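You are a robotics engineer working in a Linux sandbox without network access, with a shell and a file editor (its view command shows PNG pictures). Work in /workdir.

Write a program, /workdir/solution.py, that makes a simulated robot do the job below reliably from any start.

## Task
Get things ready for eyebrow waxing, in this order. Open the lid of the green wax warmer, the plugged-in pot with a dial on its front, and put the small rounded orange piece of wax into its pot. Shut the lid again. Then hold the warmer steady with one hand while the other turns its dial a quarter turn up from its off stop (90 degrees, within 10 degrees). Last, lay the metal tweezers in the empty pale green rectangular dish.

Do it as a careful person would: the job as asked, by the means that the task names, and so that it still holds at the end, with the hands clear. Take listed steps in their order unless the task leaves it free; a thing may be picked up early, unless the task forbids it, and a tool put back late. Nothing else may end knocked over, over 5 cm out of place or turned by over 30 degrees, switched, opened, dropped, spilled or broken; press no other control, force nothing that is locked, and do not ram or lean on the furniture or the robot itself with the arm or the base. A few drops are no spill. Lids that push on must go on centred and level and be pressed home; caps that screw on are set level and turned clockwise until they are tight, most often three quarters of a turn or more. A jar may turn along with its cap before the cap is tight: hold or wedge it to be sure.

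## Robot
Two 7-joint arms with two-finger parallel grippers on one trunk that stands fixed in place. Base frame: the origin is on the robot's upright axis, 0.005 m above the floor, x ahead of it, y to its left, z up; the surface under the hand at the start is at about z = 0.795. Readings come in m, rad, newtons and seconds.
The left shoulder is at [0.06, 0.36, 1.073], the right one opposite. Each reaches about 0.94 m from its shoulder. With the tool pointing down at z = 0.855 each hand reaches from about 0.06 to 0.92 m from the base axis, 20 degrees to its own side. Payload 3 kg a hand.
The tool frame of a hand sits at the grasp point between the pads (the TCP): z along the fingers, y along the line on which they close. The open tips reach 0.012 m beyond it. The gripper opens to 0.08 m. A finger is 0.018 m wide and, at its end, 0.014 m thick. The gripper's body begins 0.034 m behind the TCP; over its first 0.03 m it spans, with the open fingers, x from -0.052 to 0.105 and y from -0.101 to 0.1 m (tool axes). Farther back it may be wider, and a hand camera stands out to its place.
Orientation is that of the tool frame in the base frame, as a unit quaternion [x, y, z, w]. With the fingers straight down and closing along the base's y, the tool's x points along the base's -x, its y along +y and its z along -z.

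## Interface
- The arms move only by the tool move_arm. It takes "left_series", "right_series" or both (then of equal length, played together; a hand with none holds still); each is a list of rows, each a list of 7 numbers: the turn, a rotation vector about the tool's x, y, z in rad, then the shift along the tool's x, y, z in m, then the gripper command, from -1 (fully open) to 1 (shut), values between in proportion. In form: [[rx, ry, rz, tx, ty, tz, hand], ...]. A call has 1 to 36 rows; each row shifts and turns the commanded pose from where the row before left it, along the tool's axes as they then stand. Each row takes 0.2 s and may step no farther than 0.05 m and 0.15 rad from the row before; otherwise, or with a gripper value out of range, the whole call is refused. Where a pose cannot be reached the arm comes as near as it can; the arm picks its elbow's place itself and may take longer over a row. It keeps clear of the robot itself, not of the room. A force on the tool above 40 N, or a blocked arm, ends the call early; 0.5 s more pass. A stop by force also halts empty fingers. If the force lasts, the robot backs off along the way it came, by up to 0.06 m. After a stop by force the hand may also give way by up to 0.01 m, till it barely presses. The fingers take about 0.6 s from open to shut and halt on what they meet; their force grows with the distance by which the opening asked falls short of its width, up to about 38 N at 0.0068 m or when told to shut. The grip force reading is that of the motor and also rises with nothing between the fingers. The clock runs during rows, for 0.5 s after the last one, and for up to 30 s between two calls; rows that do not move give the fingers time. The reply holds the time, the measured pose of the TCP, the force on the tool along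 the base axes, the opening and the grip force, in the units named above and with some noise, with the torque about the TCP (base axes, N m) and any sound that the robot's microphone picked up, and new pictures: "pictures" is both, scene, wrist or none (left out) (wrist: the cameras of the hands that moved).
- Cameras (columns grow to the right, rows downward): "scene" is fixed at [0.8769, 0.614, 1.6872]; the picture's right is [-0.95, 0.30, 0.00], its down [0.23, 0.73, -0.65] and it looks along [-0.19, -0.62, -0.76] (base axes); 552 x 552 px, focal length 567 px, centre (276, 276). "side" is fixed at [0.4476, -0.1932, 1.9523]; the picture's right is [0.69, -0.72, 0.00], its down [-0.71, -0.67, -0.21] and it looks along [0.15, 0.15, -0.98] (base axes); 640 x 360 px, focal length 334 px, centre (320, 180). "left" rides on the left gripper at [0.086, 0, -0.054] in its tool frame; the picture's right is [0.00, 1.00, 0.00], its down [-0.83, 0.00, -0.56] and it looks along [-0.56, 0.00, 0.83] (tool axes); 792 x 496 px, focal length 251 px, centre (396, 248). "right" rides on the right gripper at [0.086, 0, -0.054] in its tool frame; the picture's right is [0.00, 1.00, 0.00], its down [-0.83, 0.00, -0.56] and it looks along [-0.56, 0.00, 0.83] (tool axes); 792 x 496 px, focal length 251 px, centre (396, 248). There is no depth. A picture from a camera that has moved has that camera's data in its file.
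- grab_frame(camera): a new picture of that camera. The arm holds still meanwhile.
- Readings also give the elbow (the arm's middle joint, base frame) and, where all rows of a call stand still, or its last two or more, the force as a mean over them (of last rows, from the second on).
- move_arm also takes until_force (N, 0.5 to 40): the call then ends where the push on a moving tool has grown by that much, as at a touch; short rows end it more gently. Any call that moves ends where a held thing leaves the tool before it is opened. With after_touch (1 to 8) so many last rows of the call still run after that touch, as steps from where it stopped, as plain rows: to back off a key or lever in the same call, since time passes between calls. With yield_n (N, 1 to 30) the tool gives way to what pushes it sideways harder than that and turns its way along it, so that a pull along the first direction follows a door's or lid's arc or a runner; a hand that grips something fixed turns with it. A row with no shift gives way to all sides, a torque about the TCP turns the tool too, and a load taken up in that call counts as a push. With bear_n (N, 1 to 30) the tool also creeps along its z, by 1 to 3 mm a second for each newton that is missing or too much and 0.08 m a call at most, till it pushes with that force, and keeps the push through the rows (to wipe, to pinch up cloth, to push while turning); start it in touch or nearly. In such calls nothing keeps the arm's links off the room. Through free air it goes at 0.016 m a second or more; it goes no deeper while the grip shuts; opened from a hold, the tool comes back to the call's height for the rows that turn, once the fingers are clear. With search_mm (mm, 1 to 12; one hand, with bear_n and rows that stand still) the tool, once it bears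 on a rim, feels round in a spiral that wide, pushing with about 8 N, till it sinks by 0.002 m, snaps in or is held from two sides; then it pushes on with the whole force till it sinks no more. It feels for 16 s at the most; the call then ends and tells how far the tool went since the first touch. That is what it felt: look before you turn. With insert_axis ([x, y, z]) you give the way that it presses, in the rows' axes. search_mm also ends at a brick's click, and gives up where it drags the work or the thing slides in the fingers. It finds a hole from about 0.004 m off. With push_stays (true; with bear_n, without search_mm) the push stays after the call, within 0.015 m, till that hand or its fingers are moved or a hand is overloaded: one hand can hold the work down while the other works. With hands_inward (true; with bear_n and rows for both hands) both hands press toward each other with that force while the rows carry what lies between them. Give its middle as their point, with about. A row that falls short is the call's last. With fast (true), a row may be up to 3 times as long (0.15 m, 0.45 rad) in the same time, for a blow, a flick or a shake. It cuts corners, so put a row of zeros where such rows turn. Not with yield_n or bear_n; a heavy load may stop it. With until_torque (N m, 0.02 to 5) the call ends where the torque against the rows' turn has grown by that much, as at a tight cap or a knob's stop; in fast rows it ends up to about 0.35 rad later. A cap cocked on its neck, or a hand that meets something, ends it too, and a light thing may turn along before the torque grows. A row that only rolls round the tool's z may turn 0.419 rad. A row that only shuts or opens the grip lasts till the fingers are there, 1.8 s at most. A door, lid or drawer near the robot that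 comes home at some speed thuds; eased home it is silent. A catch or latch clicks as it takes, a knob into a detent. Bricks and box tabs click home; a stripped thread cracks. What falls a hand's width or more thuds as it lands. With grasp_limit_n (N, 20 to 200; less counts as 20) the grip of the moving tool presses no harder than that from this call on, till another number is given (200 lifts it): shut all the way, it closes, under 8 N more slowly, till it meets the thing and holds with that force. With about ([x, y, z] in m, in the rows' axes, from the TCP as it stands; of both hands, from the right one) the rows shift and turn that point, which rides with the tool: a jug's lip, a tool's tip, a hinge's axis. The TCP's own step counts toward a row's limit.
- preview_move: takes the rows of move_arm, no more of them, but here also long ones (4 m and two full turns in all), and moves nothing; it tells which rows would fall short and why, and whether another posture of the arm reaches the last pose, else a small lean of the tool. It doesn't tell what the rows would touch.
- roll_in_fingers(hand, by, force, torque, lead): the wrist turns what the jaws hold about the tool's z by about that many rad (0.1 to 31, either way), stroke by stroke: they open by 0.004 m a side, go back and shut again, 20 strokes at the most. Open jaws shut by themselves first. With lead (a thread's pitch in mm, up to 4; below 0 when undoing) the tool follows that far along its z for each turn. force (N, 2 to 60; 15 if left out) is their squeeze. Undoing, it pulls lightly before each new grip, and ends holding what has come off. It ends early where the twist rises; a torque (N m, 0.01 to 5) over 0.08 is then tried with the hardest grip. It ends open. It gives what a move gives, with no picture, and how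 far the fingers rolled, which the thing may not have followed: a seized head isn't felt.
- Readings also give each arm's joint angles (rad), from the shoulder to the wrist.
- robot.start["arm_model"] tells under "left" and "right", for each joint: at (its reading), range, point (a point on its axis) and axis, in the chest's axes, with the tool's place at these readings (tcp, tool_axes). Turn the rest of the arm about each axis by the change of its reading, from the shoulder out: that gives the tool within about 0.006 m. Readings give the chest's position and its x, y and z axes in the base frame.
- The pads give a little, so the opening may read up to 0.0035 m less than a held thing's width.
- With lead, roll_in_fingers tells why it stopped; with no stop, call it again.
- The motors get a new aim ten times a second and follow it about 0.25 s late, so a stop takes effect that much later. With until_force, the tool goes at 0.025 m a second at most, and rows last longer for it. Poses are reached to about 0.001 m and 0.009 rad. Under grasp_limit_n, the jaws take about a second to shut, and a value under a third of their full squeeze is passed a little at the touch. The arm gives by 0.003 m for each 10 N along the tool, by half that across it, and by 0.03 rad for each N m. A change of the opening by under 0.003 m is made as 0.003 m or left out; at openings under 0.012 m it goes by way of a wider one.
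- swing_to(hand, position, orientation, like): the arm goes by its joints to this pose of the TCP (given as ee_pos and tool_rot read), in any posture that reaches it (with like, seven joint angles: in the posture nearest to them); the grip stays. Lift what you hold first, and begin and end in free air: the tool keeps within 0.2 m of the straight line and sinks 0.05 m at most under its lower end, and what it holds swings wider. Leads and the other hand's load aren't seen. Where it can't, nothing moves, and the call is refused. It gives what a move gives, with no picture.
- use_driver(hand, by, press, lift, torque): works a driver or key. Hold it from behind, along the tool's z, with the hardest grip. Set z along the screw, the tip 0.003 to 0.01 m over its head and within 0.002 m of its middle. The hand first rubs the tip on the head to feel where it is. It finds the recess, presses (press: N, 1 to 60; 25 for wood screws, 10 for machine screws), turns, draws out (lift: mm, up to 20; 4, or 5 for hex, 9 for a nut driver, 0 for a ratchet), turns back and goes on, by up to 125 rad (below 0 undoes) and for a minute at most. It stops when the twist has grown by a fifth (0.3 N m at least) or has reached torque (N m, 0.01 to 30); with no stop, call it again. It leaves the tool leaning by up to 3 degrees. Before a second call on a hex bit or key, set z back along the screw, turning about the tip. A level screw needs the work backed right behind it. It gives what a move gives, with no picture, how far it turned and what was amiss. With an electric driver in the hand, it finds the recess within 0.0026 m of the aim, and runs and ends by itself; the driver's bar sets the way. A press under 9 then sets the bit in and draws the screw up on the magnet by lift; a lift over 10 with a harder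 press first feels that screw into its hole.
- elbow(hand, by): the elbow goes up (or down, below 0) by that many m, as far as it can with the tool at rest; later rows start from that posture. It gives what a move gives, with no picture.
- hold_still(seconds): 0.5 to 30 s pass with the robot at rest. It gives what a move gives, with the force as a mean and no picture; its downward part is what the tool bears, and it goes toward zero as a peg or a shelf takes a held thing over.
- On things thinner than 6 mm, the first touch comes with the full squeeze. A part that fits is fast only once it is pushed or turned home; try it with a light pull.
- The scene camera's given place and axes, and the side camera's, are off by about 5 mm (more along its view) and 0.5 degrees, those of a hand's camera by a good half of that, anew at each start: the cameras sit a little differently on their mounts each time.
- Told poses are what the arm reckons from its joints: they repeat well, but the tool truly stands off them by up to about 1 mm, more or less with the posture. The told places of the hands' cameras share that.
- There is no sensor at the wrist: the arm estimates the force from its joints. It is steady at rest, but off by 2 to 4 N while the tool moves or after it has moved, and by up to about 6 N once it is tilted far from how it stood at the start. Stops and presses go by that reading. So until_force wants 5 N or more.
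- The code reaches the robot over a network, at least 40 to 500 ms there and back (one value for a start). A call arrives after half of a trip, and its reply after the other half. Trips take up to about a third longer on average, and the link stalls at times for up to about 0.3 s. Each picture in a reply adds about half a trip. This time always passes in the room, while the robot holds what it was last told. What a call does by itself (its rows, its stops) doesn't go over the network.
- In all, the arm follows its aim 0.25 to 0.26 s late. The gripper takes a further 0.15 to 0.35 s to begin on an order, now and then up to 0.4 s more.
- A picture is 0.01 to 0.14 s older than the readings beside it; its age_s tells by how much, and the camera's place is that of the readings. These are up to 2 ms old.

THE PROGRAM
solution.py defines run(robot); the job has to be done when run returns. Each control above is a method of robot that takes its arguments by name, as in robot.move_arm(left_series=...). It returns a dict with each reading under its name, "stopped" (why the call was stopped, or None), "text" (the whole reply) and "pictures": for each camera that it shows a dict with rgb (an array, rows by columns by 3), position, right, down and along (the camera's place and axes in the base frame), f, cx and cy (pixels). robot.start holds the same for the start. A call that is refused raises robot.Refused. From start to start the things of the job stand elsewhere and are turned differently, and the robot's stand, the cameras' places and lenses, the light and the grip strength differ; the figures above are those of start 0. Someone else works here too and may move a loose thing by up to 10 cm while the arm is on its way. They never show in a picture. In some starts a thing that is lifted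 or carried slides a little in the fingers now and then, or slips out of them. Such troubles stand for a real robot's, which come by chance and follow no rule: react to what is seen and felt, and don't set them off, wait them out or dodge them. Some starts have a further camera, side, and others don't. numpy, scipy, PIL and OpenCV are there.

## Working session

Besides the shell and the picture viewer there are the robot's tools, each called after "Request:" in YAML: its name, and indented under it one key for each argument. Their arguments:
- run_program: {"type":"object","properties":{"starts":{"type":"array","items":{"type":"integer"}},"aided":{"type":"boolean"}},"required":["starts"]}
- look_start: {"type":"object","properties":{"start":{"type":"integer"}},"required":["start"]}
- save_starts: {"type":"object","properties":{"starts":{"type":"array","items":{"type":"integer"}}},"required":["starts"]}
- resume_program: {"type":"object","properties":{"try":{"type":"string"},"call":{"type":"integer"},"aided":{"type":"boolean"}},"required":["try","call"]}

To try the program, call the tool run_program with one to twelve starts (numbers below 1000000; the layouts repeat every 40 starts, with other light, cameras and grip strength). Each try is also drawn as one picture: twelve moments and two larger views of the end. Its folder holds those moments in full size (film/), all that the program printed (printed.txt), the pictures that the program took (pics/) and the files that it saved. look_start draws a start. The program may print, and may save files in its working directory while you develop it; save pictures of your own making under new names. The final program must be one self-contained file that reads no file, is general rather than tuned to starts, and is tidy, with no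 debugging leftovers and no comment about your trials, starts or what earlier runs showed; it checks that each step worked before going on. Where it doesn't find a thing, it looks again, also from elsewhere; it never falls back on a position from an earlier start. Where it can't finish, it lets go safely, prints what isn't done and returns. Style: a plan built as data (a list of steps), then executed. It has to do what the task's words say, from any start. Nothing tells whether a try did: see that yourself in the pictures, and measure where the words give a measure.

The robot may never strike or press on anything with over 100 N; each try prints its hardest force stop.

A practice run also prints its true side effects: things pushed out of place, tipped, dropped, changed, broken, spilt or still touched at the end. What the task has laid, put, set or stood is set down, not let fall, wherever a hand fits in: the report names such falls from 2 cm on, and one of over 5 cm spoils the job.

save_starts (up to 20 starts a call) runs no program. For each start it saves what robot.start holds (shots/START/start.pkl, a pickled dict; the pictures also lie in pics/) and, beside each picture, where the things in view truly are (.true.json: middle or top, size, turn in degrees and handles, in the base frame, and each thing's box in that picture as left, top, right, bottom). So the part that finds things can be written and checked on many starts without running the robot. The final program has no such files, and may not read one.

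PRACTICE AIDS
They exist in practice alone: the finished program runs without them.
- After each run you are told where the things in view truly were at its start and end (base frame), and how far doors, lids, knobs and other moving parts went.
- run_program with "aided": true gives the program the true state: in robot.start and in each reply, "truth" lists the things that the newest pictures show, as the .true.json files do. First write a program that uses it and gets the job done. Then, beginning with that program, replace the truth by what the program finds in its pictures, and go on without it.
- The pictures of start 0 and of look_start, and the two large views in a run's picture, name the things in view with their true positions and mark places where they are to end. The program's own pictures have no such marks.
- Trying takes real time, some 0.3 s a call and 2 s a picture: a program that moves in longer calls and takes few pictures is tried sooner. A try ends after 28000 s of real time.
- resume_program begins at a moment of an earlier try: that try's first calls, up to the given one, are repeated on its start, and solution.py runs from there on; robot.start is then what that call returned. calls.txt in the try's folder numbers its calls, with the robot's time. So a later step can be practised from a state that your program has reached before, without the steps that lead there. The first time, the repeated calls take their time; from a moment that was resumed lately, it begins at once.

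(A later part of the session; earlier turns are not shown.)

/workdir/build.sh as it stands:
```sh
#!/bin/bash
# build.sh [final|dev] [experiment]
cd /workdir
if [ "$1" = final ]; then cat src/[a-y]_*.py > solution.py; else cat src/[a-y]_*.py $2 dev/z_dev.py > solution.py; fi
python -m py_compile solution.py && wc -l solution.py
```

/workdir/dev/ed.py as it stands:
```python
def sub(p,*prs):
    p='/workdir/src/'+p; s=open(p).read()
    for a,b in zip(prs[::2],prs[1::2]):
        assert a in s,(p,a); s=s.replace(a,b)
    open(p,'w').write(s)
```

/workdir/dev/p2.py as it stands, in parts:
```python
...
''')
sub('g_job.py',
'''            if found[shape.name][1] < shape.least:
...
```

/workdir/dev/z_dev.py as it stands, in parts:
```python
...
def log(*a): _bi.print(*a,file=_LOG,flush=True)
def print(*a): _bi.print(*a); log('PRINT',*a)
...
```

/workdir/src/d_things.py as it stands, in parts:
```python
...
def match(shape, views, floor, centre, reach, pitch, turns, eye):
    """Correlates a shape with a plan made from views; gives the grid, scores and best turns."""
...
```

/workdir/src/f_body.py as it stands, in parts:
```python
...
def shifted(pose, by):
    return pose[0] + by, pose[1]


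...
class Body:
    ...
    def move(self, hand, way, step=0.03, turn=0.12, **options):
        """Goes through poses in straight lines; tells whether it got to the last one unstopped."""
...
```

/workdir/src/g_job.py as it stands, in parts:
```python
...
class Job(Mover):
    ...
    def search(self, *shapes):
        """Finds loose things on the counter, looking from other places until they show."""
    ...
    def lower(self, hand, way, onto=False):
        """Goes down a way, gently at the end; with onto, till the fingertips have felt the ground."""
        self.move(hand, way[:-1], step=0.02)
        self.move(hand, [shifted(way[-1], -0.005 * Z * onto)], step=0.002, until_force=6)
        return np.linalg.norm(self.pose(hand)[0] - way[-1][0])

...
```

```bash
cd /workdir && cat > dev/forces.py <<'E'
import re,glob,sys,collections,numpy as np
D=collections.defaultdict(list)
for pat in sys.argv[1:]:
  for f in glob.glob(f'/workdir/runs/{pat}*/log.txt'):
    for l in open(f):
        m=re.match(r'(\d+) [\d.]+ (\S+) .* F \[([^\]]*)\]',l)
        if m:
            F=np.linalg.norm([float(x) for x in m[3].split()]); w=float(re.search(r' w ([-\d.e]+)',l)[1])
            D[m[2]+('/shut' if 'jaws' in m[2] and w<.024 else '')].append(F)
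            o=re.search(r'oF \[([^\]]*)\]',l)
            if o: D['holder'].append(np.linalg.norm([float(x) for x in o[1].split()]))
for k,v in sorted(D.items(),key=lambda kv:-max(kv[1]))[:14]: print(k,len(v),'median %.0f'%np.median(v),np.sort(v)[::-1][:6].round())
E
python dev/forces.py 025 026 028 031 034 036; cat > dev/dur.py <<'E'
import sys,re,difflib
def rd(d):
    r=[l.split() for l in open(f'/workdir/runs/{d}/calls.txt') if l[0].isdigit()]; t=[0]+[float(x[1]) for x in r]
    return [(int(x[0]),x[3][0],round(b-a,1)) for x,a,b in zip(r,t,t[1:])]
a,b=rd(sys.argv[1]),rd(sys.argv[2])
who={int(l.split()[0]):l.split()[2] for l in open(f'/workdir/runs/{sys.argv[2]}/log.txt') if l[0].isdigit()}
for i,j,n in difflib.SequenceMatcher(None,[x[1] for x in a],[x[1] for x in b],autojunk=False).get_matching_blocks():
    for x,y in zip(a[i:i+n],b[j:j+n]):
        if x[1]=='m' and abs(x[2]-y[2])>.35 and 'travel' not in who[y[0]]: print(x,y,who[y[0]])
E
for s in 1001 1033; do echo $s; python dev/dur.py 035_start$s 036_start$s; done
```

```text
turn_dial/steady/jaws/jaws 19 median 12 [14. 13. 13. 13. 13. 13.]
shut_lid/lead_lid/move 76 median 3 [13.  7.  6.  6.  6.  6.]
holder 414 median 10 [12. 12. 12. 12. 11. 11.]
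turn_dial/steady 38 median 10 [12. 12. 11. 11. 11. 11.]
turn_dial/twist_dial/move 212 median 3 [11.  9.  9.  8.  8.  8.]
turn_dial/jaws/jaws 19 median 9 [10.  9.  9.  9.  9.  9.]
turn_dial/twist_dial/jaws/jaws/shut 87 median 3 [9. 9. 8. 7. 7. 6.]
open_lid/lift_lid/lead_lid/move 76 median 3 [8. 8. 7. 7. 6. 6.]
lay_tweezers/lower/move 38 median 2 [8. 5. 4. 4. 4. 3.]
turn_dial/twist_dial/jaws/jaws 106 median 3 [7. 7. 7. 6. 6. 6.]
shut_lid/lead_lid/jaws/jaws 38 median 3 [7. 6. 6. 5. 5. 5.]
turn_dial/travel/swing 81 median 2 [6. 6. 5. 5. 5. 4.]
open_lid/near_tab/go/travel/swing 34 median 3 [6. 5. 5. 5. 4. 4.]
open_lid/push_lid/move 38 median 4 [6. 6. 6. 6. 6. 5.]
1001
(30, 'm', 3.8) (30, 'm', 3.0) open_lid/near_tab/jaws/jaws
(77, 'm', 4.3) (76, 'm', 4.7) shut_lid/lead_lid/move
(97, 'm', 1.1) (96, 'm', 3.3) turn_dial/twist_dial/jaws/jaws
(99, 'm', 2.8) (98, 'm', 2.0) turn_dial/twist_dial/move
(100, 'm', 1.6) (99, 'm', 2.2) turn_dial/twist_dial/jaws/jaws
(101, 'm', 2.3) (100, 'm', 1.6) turn_dial/twist_dial/move
1033
(45, 'm', 3.7) (45, 'm', 3.3) load_wax/take/jaws/jaws
(57, 'm', 1.8) (57, 'm', 2.5) load_wax/release/move
(67, 'm', 4.0) (69, 'm', 2.4) shut_lid/near_tab/jaws/jaws
(90, 'm', 1.4) (91, 'm', 2.4) turn_dial/steady/jaws/jaws
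```

```bash
cd /workdir && grep "steady" runs/036_start10{01,33}/log.txt | cut -c1-220; cat > solution.py <<'E'
def run(robot):
    print([l for l in robot.start["text"].split("\n") if "joint" not in l and "elbow" not in l and "chest" not in l and "rot" not in l])
E
```

```text
runs/036_start1001/log.txt:91 193.7 turn_dial/steady/move r [ 0.868 -0.101  0.928] [ -5.8 -39.7 121. ] F [ 0.2 -1.8 -0.6] w 0.0799 0.0 STOP row 18 (right hand): the force on the tool changed by as much as
runs/036_start1001/log.txt:92 195.8 turn_dial/steady r [ 0.868 -0.101  0.928] [ -5.7 -39.7 120.1] F [-1.9 -2.5 10.6] w 0.08 0.5
runs/036_start1001/log.txt:93 197.3 turn_dial/steady/jaws/jaws r [ 0.869 -0.1    0.93 ] [ -5.7 -38.3 122.2] F [ 1.2  1.9 12.1] w 0.0708 8.6
runs/036_start1001/log.txt:94 199.5 turn_dial/steady r [ 0.869 -0.1    0.93 ] [ -5.7 -38.2 122.4] F [ 1.4  1.7 10.4] w 0.0705 7.2
runs/036_start1033/log.txt:89 225.4 turn_dial/steady/move l [0.774 0.014 0.915] [-13.6  39.  120.4] F [ 1.4 -0.3  2.3] w 0.0801 0.5 STOP row 18 (left hand): the force on the tool changed by as much as 
runs/036_start1033/log.txt:90 227.9 turn_dial/steady l [0.774 0.014 0.915] [-14.   39.  119.5] F [-3.   0.9 10.9] w 0.0798 0.1
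runs/036_start1033/log.txt:91 230.3 turn_dial/steady/jaws/jaws l [0.775 0.014 0.917] [-13.   38.8 122. ] F [ 2.7 -0.6 11.5] w 0.0697 4.4
runs/036_start1033/log.txt:92 232.8 turn_dial/steady l [0.775 0.014 0.917] [-12.9  38.7 122.2] F [2.2 0.6 9.9] w 0.0694 4.2
```

Request:
resume_program:
  try: "035_start1033"
  call: 90
  aided: true

```text
start 1033: the program ran to its end; ended at 233 s after 0 calls; force stops 0; side effects: wax pot is still touched; wax pot lid is still touched; picture: runs/037_start1033/film.png
truly, at the start (base frame, m): wax warmer lid middle [0.809, -0.013, 0.911], turned to 5.8 degrees (shut 0.0, open 100.0); wax block middle [0.533, 0.075, 0.804], turned -85.0 degrees; wax warmer middle [0.806, -0.014, 0.844], turned -65.0 degrees; wax warmer dial middle [0.724, -0.042, 0.836], turned to 0.0 degrees (shut 0.0, open 140.0); tweezers middle [0.489, -0.019, 0.798], turned 142.0 degrees; wax dish middle [0.401, -0.408, 0.804], turned 14.0 degrees; makeup mirror head middle [0.822, -0.265, 1.027], turned to 0.0 degrees (shut 0.0, open 40.0); dabber dish middle [0.573, -0.165, 0.885], slid to -0.0 (shut 0.0, open 0.004); gel pot lid middle [0.577, -0.275, 0.822], turned -88.0 degrees; polish remover dabber middle [0.573, -0.165, 0.837], turned -88.0 degrees; first false fingernail middle [0.58, -0.343, 0.815], turned -88.0 degrees; gel polish pot middle [0.577, -0.275, 0.806], turned -88.0 degrees; second false fingernail middle [0.581, -0.359, 0.815], turned -88.0 degrees; first false fingernail middle [0.63, -0.341, 0.815], turned -88.0 degrees; second false fingernail middle [0.631, -0.357, 0.815], turned -88.0 degrees; third false fingernail middle [0.582, -0.375, 0.815], turned -88.0 degrees
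truly, at the end (base frame, m): wax warmer lid middle [0.807, -0.018, 0.904], turned to -0.0 degrees (shut 0.0, open 100.0); wax block middle [0.813, -0.018, 0.854], turned -88.0 degrees; wax warmer middle [0.804, -0.019, 0.844], turned -63.0 degrees; wax warmer dial middle [0.723, -0.049, 0.836], turned to 0.0 degrees (shut 0.0, open 140.0); tweezers middle [0.489, -0.019, 0.798], turned 142.0 degrees; wax dish middle [0.401, -0.408, 0.804], turned 14.0 degrees; dabber dish middle [0.573, -0.165, 0.885], slid to -0.0 (shut 0.0, open 0.004); polish remover dabber middle [0.573, -0.165, 0.837], turned -88.0 degrees; nail gel brush middle [0.636, -0.232, 0.8], turned 7.0 degrees; gel pot lid middle [0.577, -0.275, 0.822], turned -88.0 degrees; gel polish pot middle [0.577, -0.275, 0.806], turned -88.0 degrees; wax warmer cord middle [0.954, -0.074, 0.854]; roller set switch middle [0.705, 0.191, 0.816], turned to -11.0 degrees (shut -11.0, open 11.0); mirror light button middle [0.776, -0.266, 0.816], slid to -0.0 (shut 0.0, open 0.002); hot roller set cord middle [0.932, 0.167, 0.849]; first false fingernail middle [0.63, -0.341, 0.815], turned -88.0 degrees
truly, parts that move: wax warmer lid turns from 0 (shut) to 100 (open) degrees: 5.8 at the start, 0 to 92.7 on the way, -0 at the end; wax warmer dial turns from 0 (shut) to 140 (open) degrees: 0 at the start, 0 to 0 on the way, 0 at the end; makeup mirror head turns from 0 (shut) to 40 (open) degrees: 0 at the start, 0 to 0 on the way, 0 at the end; dabber dish slides from 0 (shut) to 4 (open) mm: -0 at the start, -0 to -0 on the way, -0 at the end; roller set switch turns from -11 (shut) to 11 (open) degrees: -11 at the start, -11 to -11 on the way, -11 at the end; roller set lid turns from 0 (shut) to 92 (open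) degrees: -0 at the start, -0 to -0 on the way, -0 at the end; mirror light button slides from 0 (shut) to 2 (open) mm: -0 at the start, -0 to -0 on the way, -0 at the end; nail care drawer slides from 0 (shut) to 425 (open) mm: 0 at the start, 0 to 0 on the way, 0 at the end
['time_s: 233.1', 'left_ee_pos: [0.7768, 0.012, 0.9169]', 'left_contact_force: [0.9, 2.3, 11.3]', 'left_mean force: [-0.58, 1.69, 10.71]', 'left_wrist_torque: [-0.2, -0.13, -0.31]', 'left_grip_width: 0.0703', 'left_finger_force: 5.3', 'right_ee_pos: [0.624, -0.1248, 0.9084]', 'right_contact_force: [0.4, -3.1, 1.4]', 'right_mean force: [0.37, -3.06, 1.43]', 'right_wrist_torque: [0.26, 0.12, 0.27]', 'right_grip_width: 0.0798', 'right_finger_force: 0.1']
```

Request:
resume_program:
  try: "035_start1033"
  call: 140
  aided: true

```text
start 1033: the program ran to its end; ended at 335 s after 0 calls; force stops 1, the hardest at 40 N; side effects: tweezers is still touched; picture: runs/038_start1033/film.png
truly, at the start (base frame, m): wax warmer lid middle [0.809, -0.013, 0.911], turned to 5.8 degrees (shut 0.0, open 100.0); wax block middle [0.533, 0.075, 0.804], turned -85.0 degrees; wax warmer middle [0.806, -0.014, 0.844], turned -65.0 degrees; wax warmer dial middle [0.724, -0.042, 0.836], turned to 0.0 degrees (shut 0.0, open 140.0); tweezers middle [0.489, -0.019, 0.798], turned 142.0 degrees; wax dish middle [0.401, -0.408, 0.804], turned 14.0 degrees; makeup mirror head middle [0.822, -0.265, 1.027], turned to 0.0 degrees (shut 0.0, open 40.0); dabber dish middle [0.573, -0.165, 0.885], slid to -0.0 (shut 0.0, open 0.004); gel pot lid middle [0.577, -0.275, 0.822], turned -88.0 degrees; polish remover dabber middle [0.573, -0.165, 0.837], turned -88.0 degrees; first false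 fingernail middle [0.58, -0.343, 0.815], turned -88.0 degrees; gel polish pot middle [0.577, -0.275, 0.806], turned -88.0 degrees; second false fingernail middle [0.581, -0.359, 0.815], turned -88.0 degrees; first false fingernail middle [0.63, -0.341, 0.815], turned -88.0 degrees; second false fingernail middle [0.631, -0.357, 0.815], turned -88.0 degrees; third false fingernail middle [0.582, -0.375, 0.815], turned -88.0 degrees
truly, at the end (base frame, m): wax warmer lid middle [0.809, -0.019, 0.904], turned to -0.0 degrees (shut 0.0, open 100.0); wax warmer middle [0.807, -0.02, 0.844], turned -64.0 degrees; wax warmer dial middle [0.725, -0.049, 0.836], turned to 87.2 degrees (shut 0.0, open 140.0); tweezers middle [0.49, -0.019, 0.798], turned 143.0 degrees; wax dish middle [0.401, -0.408, 0.804], turned 14.0 degrees; nail care drawer middle [0.497, 0.018, 0.654], slid to 0.0 (shut 0.0, open 0.425); polish remover dabber middle [0.573, -0.165, 0.837], turned -88.0 degrees; hot roller middle [0.581, 0.19, 0.826], turned -88.0 degrees; nail gel brush middle [0.636, -0.232, 0.8], turned 7.0 degrees; gel pot lid middle [0.577, -0.275, 0.822], turned -88.0 degrees; first false fingernail middle [0.58, -0.343, 0.815], turned -88.0 degrees; second false fingernail middle [0.581, -0.359, 0.815], turned -88.0 degrees; first false fingernail middle [0.63, -0.341, 0.815], turned -88.0 degrees; press-on nail stand middle [0.582, -0.375, 0.804], turned -88.0 degrees; third false fingernail middle [0.582, -0.375, 0.815], turned -88.0 degrees; second false fingernail middle [0.631, -0.357, 0.815], turned -88.0 degrees
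truly, parts that move: wax warmer lid turns from 0 (shut) to 100 (open) degrees: 5.8 at the start, -0 to 5.8 on the way, -0 at the end; wax warmer dial turns from 0 (shut) to 140 (open) degrees: 0 at the start, 0 to 87.2 on the way, 87.2 at the end; makeup mirror head turns from 0 (shut) to 40 (open) degrees: 0 at the start, 0 to 0 on the way, 0 at the end; dabber dish slides from 0 (shut) to 4 (open) mm: -0 at the start, -0 to -0 on the way, -0 at the end; roller set switch turns from -11 (shut) to 11 (open) degrees: -11 at the start, -11 to -11 on the way, -11 at the end; mirror light button slides from 0 (shut) to 2 (open) mm: -0 at the start, -0 to -0 on the way, -0 at the end; roller set lid turns from 0 (shut) to 92 (open) degrees: -0 at the start, -0 to -0 on the way, -0 at the end; nail care drawer slides from 0 (shut) to 425 (open) mm: 0 at the start, 0 to 0 on the way, 0 at the end
['time_s: 334.5', 'left_ee_pos: [0.3801, 0.4494, 1.1757]', 'left_contact_force: [0.8, 1.1, -0.4]', 'left_mean force: [0.84, 1.05, -0.49]', 'left_wrist_torque: [-0.13, -0.03, 0.11]', 'left_grip_width: 0.0801', 'left_finger_force: 0.1', 'right_ee_pos: [0.4786, -0.0345, 0.8073]', 'right_contact_force: [0.1, -1.3, 0.5]', 'right_mean force: [0.07, -1.28, 0.59]', 'right_wrist_torque: [0.24, 0.0, 0.12]', 'right_grip_width: 0.0162', 'right_finger_force: 17.4', 'stops so far: 1, the hardest at 40 N']
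```

Request:
resume_program:
  try: "035_start1033"
  call: 139
  aided: true

```text
start 1033: the program ran to its end; ended at 332 s after 0 calls; force stops 1, the hardest at 40 N; side effects: none; picture: runs/039_start1033/film.png
truly, at the start (base frame, m): wax warmer lid middle [0.809, -0.013, 0.911], turned to 5.8 degrees (shut 0.0, open 100.0); wax block middle [0.533, 0.075, 0.804], turned -85.0 degrees; wax warmer middle [0.806, -0.014, 0.844], turned -65.0 degrees; wax warmer dial middle [0.724, -0.042, 0.836], turned to 0.0 degrees (shut 0.0, open 140.0); tweezers middle [0.489, -0.019, 0.798], turned 142.0 degrees; wax dish middle [0.401, -0.408, 0.804], turned 14.0 degrees; makeup mirror head middle [0.822, -0.265, 1.027], turned to 0.0 degrees (shut 0.0, open 40.0); dabber dish middle [0.573, -0.165, 0.885], slid to -0.0 (shut 0.0, open 0.004); gel pot lid middle [0.577, -0.275, 0.822], turned -88.0 degrees; polish remover dabber middle [0.573, -0.165, 0.837], turned -88.0 degrees; first false fingernail middle [0.58, -0.343, 0.815], turned -88.0 degrees; gel polish pot middle [0.577, -0.275, 0.806], turned -88.0 degrees; second false fingernail middle [0.581, -0.359, 0.815], turned -88.0 degrees; first false fingernail middle [0.63, -0.341, 0.815], turned -88.0 degrees; second false fingernail middle [0.631, -0.357, 0.815], turned -88.0 degrees; third false fingernail middle [0.582, -0.375, 0.815], turned -88.0 degrees
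truly, at the end (base frame, m): wax warmer lid middle [0.809, -0.019, 0.904], turned to -0.0 degrees (shut 0.0, open 100.0); wax warmer middle [0.807, -0.02, 0.844], turned -64.0 degrees; wax warmer dial middle [0.725, -0.049, 0.836], turned to 87.2 degrees (shut 0.0, open 140.0); tweezers middle [0.489, -0.019, 0.798], turned 142.0 degrees; wax dish middle [0.401, -0.408, 0.804], turned 14.0 degrees; nail care drawer middle [0.497, 0.018, 0.654], slid to 0.0 (shut 0.0, open 0.425); polish remover dabber middle [0.573, -0.165, 0.837], turned -88.0 degrees; hot roller middle [0.581, 0.19, 0.826], turned -88.0 degrees; nail gel brush middle [0.636, -0.232, 0.8], turned 7.0 degrees; gel pot lid middle [0.577, -0.275, 0.822], turned -88.0 degrees; first false fingernail middle [0.58, -0.343, 0.815], turned -88.0 degrees; second false fingernail middle [0.581, -0.359, 0.815], turned -88.0 degrees; first false fingernail middle [0.63, -0.341, 0.815], turned -88.0 degrees; press-on nail stand middle [0.582, -0.375, 0.804], turned -88.0 degrees; third false fingernail middle [0.582, -0.375, 0.815], turned -88.0 degrees; second false fingernail middle [0.631, -0.357, 0.815], turned -88.0 degrees
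truly, parts that move: wax warmer lid turns from 0 (shut) to 100 (open) degrees: 5.8 at the start, -0 to 5.8 on the way, -0 at the end; wax warmer dial turns from 0 (shut) to 140 (open) degrees: 0 at the start, 0 to 87.2 on the way, 87.2 at the end; makeup mirror head turns from 0 (shut) to 40 (open) degrees: 0 at the start, 0 to 0 on the way, 0 at the end; dabber dish slides from 0 (shut) to 4 (open) mm: -0 at the start, -0 to -0 on the way, -0 at the end; roller set switch turns from -11 (shut) to 11 (open) degrees: -11 at the start, -11 to -11 on the way, -11 at the end; mirror light button slides from 0 (shut) to 2 (open) mm: -0 at the start, -0 to -0 on the way, -0 at the end; roller set lid turns from 0 (shut) to 92 (open) degrees: -0 at the start, -0 to -0 on the way, -0 at the end; nail care drawer slides from 0 (shut) to 425 (open) mm: 0 at the start, 0 to 0 on the way, 0 at the end
['time_s: 332.2', 'left_ee_pos: [0.3801, 0.4494, 1.1757]', 'left_contact_force: [0.9, 1.0, -0.5]', 'left_wrist_torque: [-0.12, -0.02, 0.11]', 'left_grip_width: 0.0801', 'left_finger_force: 0.0', 'right_ee_pos: [0.4784, -0.0341, 0.8074]', 'right_contact_force: [0.0, -1.3, 0.5]', 'right_wrist_torque: [0.23, -0.01, 0.12]', 'right_grip_width: 0.0361', 'right_finger_force: 0.1', 'stops so far: 1, the hardest at 40 N', 'stopped in row 14 (right hand): the force on the tool passed its limit at 40 N (the readings are from after the stop); the commanded pose is now the measured one']
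```

```bash
cd /workdir/dev && cat > p3.py <<'E'
from ed import sub
sub('g_job.py',
'''        self.move(hand, [shifted(way[-1], -0.005 * Z * onto)], step=0.002, until_force=6)
''','''        if self.move(hand, [shifted(way[-1], 0.006 * Z)], step=0.002, until_force=6):
            self.move(hand, [shifted(way[-1], -0.005 * Z * onto)], step=0.0008, until_force=6)
''')
E
PYTHONPATH=. python p3.py && cd .. && ./build.sh final && cp solution.py dev/final_v4.py
```

```text
1338 solution.py
```

Request:
run_program:
  starts: [2000,2001,2005,2006,2009,2011,2014,2017,2029,2033]

```text
start 2000: the program ran to its end; ended at 291 s after 146 calls; force stops 0; side effects: none; picture: runs/040_start2000/film.png
truly, at the start (base frame, m): wax warmer lid middle [0.833, 0.028, 0.919], turned to 10.3 degrees (shut 0.0, open 100.0); wax block middle [0.501, 0.372, 0.807], turned -79.0 degrees; wax warmer middle [0.827, 0.028, 0.847], turned -90.0 degrees; wax warmer dial middle [0.742, 0.038, 0.839], turned to 0.0 degrees (shut 0.0, open 140.0); tweezers middle [0.434, 0.157, 0.801], turned -124.0 degrees; wax dish middle [0.434, -0.334, 0.807], turned 109.0 degrees; makeup mirror head middle [0.849, -0.212, 1.03], turned to 0.0 degrees (shut 0.0, open 40.0); roller set lid middle [0.832, 0.318, 0.889], turned to -0.0 degrees (shut 0.0, open 92.0); nail polish bottle middle [0.944, -0.244, 1.365], turned -87.0 degrees; hot roller middle [0.63, 0.253, 0.829], turned -90.0 degrees; dabber dish middle [0.605, -0.101, 0.888], slid to -0.0 (shut 0.0, open 0.004); hot roller middle [0.678, 0.293, 0.829], turned -90.0 degrees; hot roller middle [0.631, 0.333, 0.829], turned -90.0 degrees; nail polish bottle middle [0.95, -0.293, 1.365], turned -94.0 degrees; hot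 roller middle [0.678, 0.373, 0.829], turned -90.0 degrees; nail polish bottle middle [0.95, -0.34, 1.365], turned -93.0 degrees
truly, at the end (base frame, m): wax warmer lid middle [0.828, 0.029, 0.907], turned to -0.0 degrees (shut 0.0, open 100.0); wax block middle [42.159, 17.321, -99.993], turned -102.0 degrees; wax warmer middle [0.825, 0.029, 0.847], turned -90.0 degrees; wax warmer dial middle [0.739, 0.039, 0.839], turned to 88.6 degrees (shut 0.0, open 140.0); tweezers middle [0.431, -0.333, 0.805], turned -161.0 degrees; wax dish middle [0.434, -0.334, 0.807], turned 109.0 degrees; spare toothbrush head middle [0.599, 0.454, 0.836], turned -90.0 degrees; spare toothbrush head middle [0.599, 0.484, 0.836], turned -90.0 degrees; fifth false fingernail middle [0.604, -0.343, 0.818], turned -90.0 degrees; fourth false fingernail middle [0.604, -0.327, 0.818], turned -90.0 degrees; hot roller middle [0.631, 0.333, 0.829], turned -90.0 degrees; third false fingernail middle [0.604, -0.311, 0.818], turned -90.0 degrees
truly, parts that move: wax warmer lid turns from 0 (shut) to 100 (open) degrees: 10.3 at the start, 0 to 92.5 on the way, -0 at the end; wax warmer dial turns from 0 (shut) to 140 (open) degrees: 0 at the start, 0 to 88.6 on the way, 88.6 at the end; makeup mirror head turns from 0 (shut) to 40 (open) degrees: 0 at the start, 0 to 0 on the way, 0 at the end; roller set lid turns from 0 (shut) to 92 (open) degrees: -0 at the start, -0 to -0 on the way, -0 at the end; dabber dish slides from 0 (shut) to 4 (open) mm: -0 at the start, -0 to -0 on the way, -0 at the end; roller set switch turns from -11 (shut) to 11 (open) degrees: -11 at the start, -11 to -11 on the way, -11 at the end; mirror light button slides from 0 (shut) to 2 (open) mm: -0 at the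 start, -0 to -0 on the way, -0 at the end; sanitizer start button slides from 0 (shut) to 2 (open) mm: -0 at the start, -0 to -0 on the way, -0 at the end
Done.

start 2001: the program ran to its end; ended at 471 s after 188 calls; force stops 0; side effects: none; picture: runs/040_start2001/film.png
truly, at the start (base frame, m): wax warmer lid middle [0.882, -0.064, 0.912], turned to 8.7 degrees (shut 0.0, open 100.0); wax block middle [0.474, 0.156, 0.802], turned -167.0 degrees; wax warmer middle [0.877, -0.064, 0.842], turned -95.0 degrees; wax warmer dial middle [0.792, -0.046, 0.834], turned to 0.0 degrees (shut 0.0, open 140.0); tweezers middle [0.401, -0.214, 0.796], turned 20.0 degrees; wax dish middle [0.441, -0.408, 0.802], turned 148.0 degrees; makeup mirror head middle [0.88, -0.305, 1.025], turned to 0.0 degrees (shut 0.0, open 40.0); hot roller middle [0.698, 0.176, 0.824], turned -95.0 degrees; hot roller middle [0.705, 0.256, 0.824], turned -95.0 degrees; dabber dish middle [0.645, -0.174, 0.883], slid to -0.0 (shut 0.0, open 0.004); hot roller middle [0.749, 0.212, 0.824], turned -95.0 degrees; hot roller middle [0.755, 0.292, 0.824], turned -95.0 degrees; gel pot lid middle [0.636, -0.284, 0.82], turned -95.0 degrees; spare toothbrush head middle [0.683, 0.38, 0.831], turned -95.0 degrees; first false fingernail middle [0.63, -0.352, 0.813], turned -95.0 degrees; second false fingernail middle [0.629, -0.368, 0.813], turned -95.0 degrees
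truly, at the end (base frame, m): wax warmer lid middle [0.883, -0.062, 0.902], turned to -0.0 degrees (shut 0.0, open 100.0); wax block middle [43.44, 13.926, -99.998], turned -177.0 degrees; wax warmer middle [0.88, -0.062, 0.842], turned -94.0 degrees; wax warmer dial middle [0.795, -0.047, 0.834], turned to 89.7 degrees (shut 0.0, open 140.0); tweezers middle [0.442, -0.407, 0.8], turned 57.0 degrees; wax dish middle [0.441, -0.408, 0.802], turned 148.0 degrees; fan timer dial middle [0.186, -0.73, 1.188], turned to 0.0 degrees (shut 0.0, open 270.0); fifth false fingernail middle [0.625, -0.415, 0.813], turned -95.0 degrees; fourth false fingernail middle [0.626, -0.4, 0.813], turned -95.0 degrees; third false fingernail middle [0.627, -0.384, 0.813], turned -95.0 degrees; second false fingernail middle [0.629, -0.368, 0.813], turned -95.0 degrees
truly, parts that move: wax warmer lid turns from 0 (shut) to 100 (open) degrees: 8.7 at the start, -0 to 92.9 on the way, -0 at the end; wax warmer dial turns from 0 (shut) to 140 (open) degrees: 0 at the start, 0 to 89.7 on the way, 89.7 at the end; makeup mirror head turns from 0 (shut) to 40 (open) degrees: 0 at the start, 0 to 0 on the way, 0 at the end; dabber dish slides from 0 (shut) to 4 (open) mm: -0 at the start, -0 to -0 on the way, -0 at the end; mirror light button slides from 0 (shut) to 2 (open) mm: -0 at the start, -0 to -0 on the way, -0 at the end; roller set switch turns from -11 (shut) to 11 (open) degrees: -11 at the start, -11 to -11 on the way, -11 at the end; roller set lid turns from 0 (shut) to 92 (open) degrees: -0 at the start, -0 to -0 on the way, -0 at the end; nail care drawer slides from 0 (shut) to 425 (open) mm: 64.3 at the start, 64.3 to 64.3 on the way, 64.3 at the end
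hold the warmer and turn its dial a quarter turn: the dial stands at 79 degrees
Done.

start 2005: the program ran to its end; ended at 331 s after 158 calls; force stops 0; side effects: none; picture: runs/040_start2005/film.png
truly, at the start (base frame, m): wax warmer lid middle [0.863, -0.067, 0.936], turned to 19.1 degrees (shut 0.0, open 100.0); wax block middle [0.494, 0.184, 0.814], turned 126.0 degrees; wax warmer middle [0.854, -0.066, 0.854], turned -96.0 degrees; wax warmer dial middle [0.77, -0.046, 0.846], turned to 0.0 degrees (shut 0.0, open 140.0); tweezers middle [0.622, -0.09, 0.808], turned 169.0 degrees; wax dish middle [0.44, -0.233, 0.814], turned -5.0 degrees; dabber dish middle [0.63, -0.186, 0.895], slid to -0.0 (shut 0.0, open 0.004); makeup mirror head middle [0.862, -0.32, 1.037], turned to 0.0 degrees (shut 0.0, open 40.0); gel pot lid middle [0.618, -0.295, 0.832], turned -96.0 degrees; polish remover dabber middle [0.63, -0.186, 0.847], turned -96.0 degrees; first false fingernail middle [0.611, -0.363, 0.825], turned -96.0 degrees; gel polish pot middle [0.618, -0.295, 0.816], turned -96.0 degrees; second false fingernail middle [0.61, -0.379, 0.825], turned -96.0 degrees; third false fingernail middle [0.608, -0.395, 0.825], turned -96.0 degrees; first false fingernail middle [0.661, -0.368, 0.825], turned -96.0 degrees; fourth false fingernail middle [0.607, -0.411, 0.825], turned -96.0 degrees
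truly, at the end (base frame, m): wax warmer lid middle [0.857, -0.067, 0.914], turned to -0.0 degrees (shut 0.0, open 100.0); wax block middle [43.658, 13.185, -99.986], turned 115.0 degrees; wax warmer middle [0.854, -0.067, 0.854], turned -97.0 degrees; wax warmer dial middle [0.77, -0.046, 0.846], turned to 89.3 degrees (shut 0.0, open 140.0); tweezers middle [0.439, -0.232, 0.812], turned 84.0 degrees; wax dish middle [0.44, -0.232, 0.814], turned -5.0 degrees; fan timer dial middle [0.161, -0.733, 1.2], turned to 0.0 degrees (shut 0.0, open 270.0); fifth false fingernail middle [0.605, -0.426, 0.825], turned -96.0 degrees; fourth false fingernail middle [0.607, -0.411, 0.825], turned -96.0 degrees; third false fingernail middle [0.608, -0.395, 0.825], turned -96.0 degrees; second false fingernail middle [0.61, -0.379, 0.825], turned -96.0 degrees; first false fingernail middle [0.611, -0.363, 0.825], turned -96.0 degrees; press-on nail stand middle [0.608, -0.395, 0.814], turned -96.0 degrees
truly, parts that move: wax warmer lid turns from 0 (shut) to 100 (open) degrees: 19.1 at the start, -0 to 93.4 on the way, -0 at the end; wax warmer dial turns from 0 (shut) to 140 (open) degrees: 0 at the start, 0 to 89.3 on the way, 89.3 at the end; dabber dish slides from 0 (shut) to 4 (open) mm: -0 at the start, -0 to -0 on the way, -0 at the end; makeup mirror head turns from 0 (shut) to 40 (open) degrees: 0 at the start, 0 to 0 on the way, 0 at the end; mirror light button slides from 0 (shut) to 2 (open) mm: -0 at the start, -0 to -0 on the way, -0 at the end; roller set switch turns from -11 (shut) to 11 (open) degrees: -11 at the start, -11 to -11 on the way, -11 at the end; roller set lid turns from 0 (shut) to 92 (open) degrees: -0 at the start, -0 to -0 on the way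, -0 at the end; nail care drawer slides from 0 (shut) to 425 (open) mm: 0 at the start, 0 to 0 on the way, 0 at the end
Done.

start 2006: the program ran to its end; ended at 309 s after 150 calls; force stops 0; side effects: none; picture: runs/040_start2006/film.png
truly, at the start (base frame, m): wax warmer lid middle [0.789, -0.129, 0.924], turned to 7.0 degrees (shut 0.0, open 100.0); wax block middle [0.349, 0.134, 0.816], turned -154.0 degrees; wax warmer middle [0.785, -0.128, 0.856], turned -96.0 degrees; wax warmer dial middle [0.701, -0.109, 0.848], turned to 0.0 degrees (shut 0.0, open 140.0); tweezers middle [0.333, 0.042, 0.81], turned -140.0 degrees; wax dish middle [0.318, -0.473, 0.816], turned -94.0 degrees; dabber dish middle [0.55, -0.233, 0.897], slid to -0.0 (shut 0.0, open 0.004); makeup mirror head middle [0.782, -0.369, 1.039], turned to 0.0 degrees (shut 0.0, open 40.0); polish remover dabber middle [0.55, -0.233, 0.849], turned -96.0 degrees; gel pot lid middle [0.538, -0.342, 0.834], turned -96.0 degrees; gel polish pot middle [0.538, -0.342, 0.818], turned -96.0 degrees; nail gel brush middle [0.602, -0.309, 0.812], turned -1.0 degrees; first false fingernail middle [0.531, -0.41, 0.827], turned -96.0 degrees; second false fingernail middle [0.529, -0.426, 0.827], turned -96.0 degrees; first false fingernail middle [0.58, -0.415, 0.827], turned -96.0 degrees; third false fingernail middle [0.527, -0.442, 0.827], turned -96.0 degrees
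truly, at the end (base frame, m): wax warmer lid middle [0.785, -0.133, 0.916], turned to -0.0 degrees (shut 0.0, open 100.0); wax block middle [43.695, 12.758, -99.984], turned -163.0 degrees; wax warmer middle [0.782, -0.133, 0.856], turned -96.0 degrees; wax warmer dial middle [0.698, -0.113, 0.848], turned to 90.0 degrees (shut 0.0, open 140.0); tweezers middle [0.319, -0.476, 0.814], turned 171.0 degrees; wax dish middle [0.318, -0.473, 0.816], turned -94.0 degrees; fifth false fingernail middle [0.523, -0.473, 0.827], turned -96.0 degrees; fourth false fingernail middle [0.525, -0.458, 0.827], turned -96.0 degrees; third false fingernail middle [0.527, -0.442, 0.827], turned -96.0 degrees; second false fingernail middle [0.529, -0.426, 0.827], turned -96.0 degrees; first false fingernail middle [0.531, -0.41, 0.827], turned -96.0 degrees; dabber dish middle [0.55, -0.233, 0.897], slid to -0.0 (shut 0.0, open 0.004); press-on nail stand middle [0.527, -0.442, 0.816], turned -96.0 degrees; gel pot lid middle [0.538, -0.342, 0.834], turned -96.0 degrees; fifth false fingernail middle [0.573, -0.479, 0.827], turned -96.0 degrees; fourth false fingernail middle [0.575, -0.463, 0.827], turned -96.0 degrees
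truly, parts that move: wax warmer lid turns from 0 (shut) to 100 (open) degrees: 7 at the start, 0 to 92.7 on the way, -0 at the end; wax warmer dial turns from 0 (shut) to 140 (open) degrees: 0 at the start, 0 to 90.1 on the way, 90 at the end; dabber dish slides from 0 (shut) to 4 (open) mm: -0 at the start, -0 to -0 on the way, -0 at the end; makeup mirror head turns from 0 (shut) to 40 (open) degrees: 0 at the start, 0 to 0 on the way, 0 at the end; mirror light button slides from 0 (shut) to 2 (open) mm: -0 at the start, -0 to -0 on the way, -0 at the end; roller set switch turns from -11 (shut) to 11 (open) degrees: -11 at the start, -11 to -11 on the way, -11 at the end; roller set lid turns from 0 (shut) to 92 (open) degrees: -0 at the start, -0 to -0 on the way, -0 at the end; nail care drawer slides from 0 (shut) to 425 (open) mm: 0 at the start, 0 to 0 on the way, 0 at the end
Done.

start 2009: the program ran to its end; ended at 373 s after 152 calls; force stops 0; side effects: none; picture: runs/040_start2009/film.png
truly, at the start (base frame, m): wax warmer lid middle [0.833, -0.054, 0.902], turned to -0.0 degrees (shut 0.0, open 100.0); wax block middle [0.663, -0.053, 0.802], turned -64.0 degrees; wax warmer middle [0.83, -0.054, 0.842], turned -84.0 degrees; wax warmer dial middle [0.743, -0.053, 0.834], turned to 0.0 degrees (shut 0.0, open 140.0); tweezers middle [0.383, -0.022, 0.796], turned 24.0 degrees; wax dish middle [0.455, -0.347, 0.802], turned 101.0 degrees; makeup mirror head middle [0.862, -0.288, 1.025], turned to 0.0 degrees (shut 0.0, open 40.0); dabber dish middle [0.618, -0.175, 0.884], slid to -0.0 (shut 0.0, open 0.004); gel pot lid middle [0.617, -0.285, 0.82], turned -91.0 degrees; first false fingernail middle [0.616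, -0.353, 0.813], turned -91.0 degrees; second false fingernail middle [0.616, -0.369, 0.813], turned -91.0 degrees; third false fingernail middle [0.616, -0.385, 0.813], turned -91.0 degrees; fourth false fingernail middle [0.616, -0.401, 0.813], turned -91.0 degrees; fifth false fingernail middle [0.616, -0.417, 0.813], turned -91.0 degrees; first false fingernail middle [0.666, -0.354, 0.813], turned -91.0 degrees; second false fingernail middle [0.666, -0.37, 0.813], turned -91.0 degrees
truly, at the end (base frame, m): wax warmer lid middle [0.835, -0.049, 0.902], turned to -0.0 degrees (shut 0.0, open 100.0); wax block middle [42.235, 17.096, -99.998], turned -87.0 degrees; wax warmer middle [0.832, -0.05, 0.842], turned -82.0 degrees; wax warmer dial middle [0.746, -0.051, 0.834], turned to 90.2 degrees (shut 0.0, open 140.0); tweezers middle [0.454, -0.344, 0.8], turned 12.0 degrees; wax dish middle [0.455, -0.347, 0.802], turned 101.0 degrees; spare toothbrush head middle [0.614, 0.41, 0.831], turned -91.0 degrees; spare toothbrush head middle [0.614, 0.38, 0.831], turned -91.0 degrees; fifth false fingernail middle [0.616, -0.417, 0.813], turned -91.0 degrees; fourth false fingernail middle [0.616, -0.401, 0.813], turned -91.0 degrees; third false fingernail middle [0.616, -0.385, 0.813], turned -91.0 degrees; second false fingernail middle [0.616, -0.369, 0.813], turned -91.0 degrees; first false fingernail middle [0.616, -0.353, 0.813], turned -91.0 degrees; press-on nail stand middle [0.616, -0.385, 0.802], turned -91.0 degrees
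truly, parts that move: wax warmer lid turns from 0 (shut) to 100 (open) degrees: -0 at the start, -0 to 92.7 on the way, -0 at the end; wax warmer dial turns from 0 (shut) to 140 (open) degrees: 0 at the start, 0 to 90.2 on the way, 90.2 at the end; makeup mirror head turns from 0 (shut) to 40 (open) degrees: 0 at the start, 0 to 0 on the way, 0 at the end; dabber dish slides from 0 (shut) to 4 (open) mm: -0 at the start, -0 to -0 on the way, -0 at the end; mirror light button slides from 0 (shut) to 2 (open) mm: -0 at the start, -0 to -0 on the way, -0 at the end; roller set switch turns from -11 (shut) to 11 (open) degrees: -11 at the start, -11 to -11 on the way, -11 at the end; roller set lid turns from 0 (shut) to 92 (open) degrees: -0 at the start, -0 to -0 on the way, -0 at the end; nail care drawer slides from 0 (shut) to 425 (open) mm: 54.4 at the start, 54.4 to 54.4 on the way, 54.4 at the end
Done.

start 2011: the simulator could not run this start; take another

start 2014: the simulator could not run this start; take another

start 2017: the simulator could not run this start; take another

start 2029: the program ran to its end; ended at 315 s after 150 calls; force stops 0; side effects: none; picture: runs/040_start2029/film.png
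truly, at the start (base frame, m): wax warmer lid middle [0.811, -0.042, 0.906], turned to -0.0 degrees (shut 0.0, open 100.0); wax block middle [0.323, -0.017, 0.806], turned -59.0 degrees; wax warmer middle [0.808, -0.042, 0.846], turned -91.0 degrees; wax warmer dial middle [0.723, -0.03, 0.838], turned to 0.0 degrees (shut 0.0, open 140.0); tweezers middle [0.337, 0.085, 0.8], turned 114.0 degrees; wax dish middle [0.445, -0.379, 0.806], turned -179.0 degrees; makeup mirror head middle [0.826, -0.282, 1.029], turned to 0.0 degrees (shut 0.0, open 40.0); roller set lid middle [0.818, 0.248, 0.888], turned to -0.0 degrees (shut 0.0, open 92.0); hot roller middle [0.615, 0.187, 0.828], turned -91.0 degrees; hot roller middle [0.663, 0.226, 0.828], turned -91.0 degrees; hot roller middle [0.617, 0.267, 0.828], turned -91.0 degrees; hot roller middle [0.665, 0.306, 0.828], turned -91.0 degrees; roller set switch middle [0.739, 0.18, 0.818], turned to -11.0 degrees (shut -11.0, open 11.0); spare toothbrush head middle [0.587, 0.389, 0.835], turned -91.0 degrees; dabber dish middle [0.584, -0.166, 0.887], slid to -0.0 (shut 0.0, open 0.004); nail lamp time button middle [0.755, -0.506, 0.884], slid to -0.0 (shut 0.0, open 0.002)
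truly, at the end (base frame, m): wax warmer lid middle [0.809, -0.044, 0.906], turned to -0.0 degrees (shut 0.0, open 100.0); wax block middle [42.447, 16.497, -99.994], turned -75.0 degrees; wax warmer middle [0.806, -0.044, 0.846], turned -91.0 degrees; wax warmer dial middle [0.721, -0.032, 0.838], turned to 90.8 degrees (shut 0.0, open 140.0); tweezers middle [0.443, -0.379, 0.804], turned 92.0 degrees; wax dish middle [0.445, -0.379, 0.806], turned -179.0 degrees; fan timer dial middle [0.159, -0.749, 1.192], turned to 0.0 degrees (shut 0.0, open 270.0); spare toothbrush head middle [0.588, 0.419, 0.835], turned -91.0 degrees; spare toothbrush head middle [0.587, 0.389, 0.835], turned -91.0 degrees; fifth false fingernail middle [0.578, -0.408, 0.817], turned -91.0 degrees; fourth false fingernail middle [0.578, -0.392, 0.817], turned -91.0 degrees; third false fingernail middle [0.578, -0.376, 0.817], turned -91.0 degrees; second false fingernail middle [0.579, -0.36, 0.817], turned -91.0 degrees; first false fingernail middle [0.579, -0.344, 0.817], turned -91.0 degrees; press-on nail stand middle [0.578, -0.376, 0.806], turned -91.0 degrees; fifth false fingernail middle [0.628, -0.409, 0.817], turned -91.0 degrees
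truly, parts that move: wax warmer lid turns from 0 (shut) to 100 (open) degrees: -0 at the start, -0 to 92.9 on the way, -0 at the end; wax warmer dial turns from 0 (shut) to 140 (open) degrees: 0 at the start, 0 to 90.8 on the way, 90.8 at the end; makeup mirror head turns from 0 (shut) to 40 (open) degrees: 0 at the start, 0 to 0 on the way, 0 at the end; roller set lid turns from 0 (shut) to 92 (open) degrees: -0 at the start, -0 to -0 on the way, -0 at the end; roller set switch turns from -11 (shut) to 11 (open) degrees: -11 at the start, -11 to -11 on the way, -11 at the end; dabber dish slides from 0 (shut) to 4 (open) mm: -0 at the start, -0 to -0 on the way, -0 at the end; nail lamp time button slides from 0 (shut) to 2 (open) mm: -0 at the start, -0 to -0 on the way, -0 at the end; mirror light button slides from 0 (shut) to 2 (open) mm: -0 at the start, -0 to -0 on the way, -0 at the end
Done.

start 2033: the program ran to its end; ended at 297 s after 150 calls; force stops 0; side effects: none; picture: runs/040_start2033/film.png
truly, at the start (base frame, m): wax warmer lid middle [0.809, -0.013, 0.908], turned to 6.5 degrees (shut 0.0, open 100.0); wax block middle [0.533, 0.075, 0.801], turned -85.0 degrees; wax warmer middle [0.806, -0.014, 0.841], turned -65.0 degrees; wax warmer dial middle [0.724, -0.042, 0.833], turned to 0.0 degrees (shut 0.0, open 140.0); tweezers middle [0.489, -0.019, 0.795], turned 142.0 degrees; wax dish middle [0.401, -0.408, 0.801], turned 14.0 degrees; makeup mirror head middle [0.822, -0.264, 1.024], turned to 0.0 degrees (shut 0.0, open 40.0); dabber dish middle [0.573, -0.165, 0.882], slid to -0.0 (shut 0.0, open 0.004); gel pot lid middle [0.578, -0.275, 0.819], turned -88.0 degrees; polish remover dabber middle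 [0.573, -0.165, 0.833], turned -88.0 degrees; first false fingernail middle [0.58, -0.343, 0.811], turned -88.0 degrees; first false fingernail middle [0.63, -0.341, 0.811], turned -88.0 degrees; second false fingernail middle [0.581, -0.359, 0.811], turned -88.0 degrees; second false fingernail middle [0.631, -0.357, 0.811], turned -88.0 degrees; third false fingernail middle [0.582, -0.375, 0.811], turned -88.0 degrees; third false fingernail middle [0.632, -0.373, 0.811], turned -88.0 degrees
truly, at the end (base frame, m): wax warmer lid middle [0.809, -0.018, 0.9], turned to -0.0 degrees (shut 0.0, open 100.0); wax block middle [41.234, 19.25, -99.999], turned -83.0 degrees; wax warmer middle [0.806, -0.019, 0.841], turned -64.0 degrees; wax warmer dial middle [0.724, -0.048, 0.833], turned to 88.4 degrees (shut 0.0, open 140.0); tweezers middle [0.399, -0.408, 0.799], turned -75.0 degrees; wax dish middle [0.401, -0.408, 0.801], turned 14.0 degrees; spare toothbrush head middle [0.538, 0.419, 0.83], turned -88.0 degrees; spare toothbrush head middle [0.54, 0.389, 0.83], turned -88.0 degrees; fifth false fingernail middle [0.583, -0.407, 0.811], turned -88.0 degrees; fourth false fingernail middle [0.582, -0.391, 0.811], turned -88.0 degrees; third false fingernail middle [0.582, -0.375, 0.811], turned -88.0 degrees; second false fingernail middle [0.581, -0.359, 0.811], turned -88.0 degrees; pacifier middle [0.541, 0.605, 0.815], turned -88.0 degrees; first false fingernail middle [0.58, -0.343, 0.811], turned -88.0 degrees; press-on nail stand middle [0.582, -0.375, 0.801], turned -88.0 degrees; hot roller middle [0.578, 0.27, 0.823], turned -88.0 degrees
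truly, parts that move: wax warmer lid turns from 0 (shut) to 100 (open) degrees: 6.5 at the start, 0 to 93.4 on the way, -0 at the end; wax warmer dial turns from 0 (shut) to 140 (open) degrees: 0 at the start, 0 to 88.5 on the way, 88.4 at the end; makeup mirror head turns from 0 (shut) to 40 (open) degrees: 0 at the start, 0 to 0 on the way, 0 at the end; dabber dish slides from 0 (shut) to 4 (open) mm: -0 at the start, -0 to -0 on the way, -0 at the end; roller set switch turns from -11 (shut) to 11 (open) degrees: -11 at the start, -11 to -11 on the way, -11 at the end; roller set lid turns from 0 (shut) to 92 (open) degrees: -0 at the start, -0 to -0 on the way, -0 at the end; mirror light button slides from 0 (shut) to 2 (open) mm: -0 at the start, -0 to -0 on the way, -0 at the end; sanitizer start button slides from 0 (shut) to 2 (open) mm: -0 at the start, -0 to -0 on the way, -0 at the end
Done.
```

```bash
cd /workdir; cmp solution.py dev/final_v4.py && echo same
```

```text
same
```

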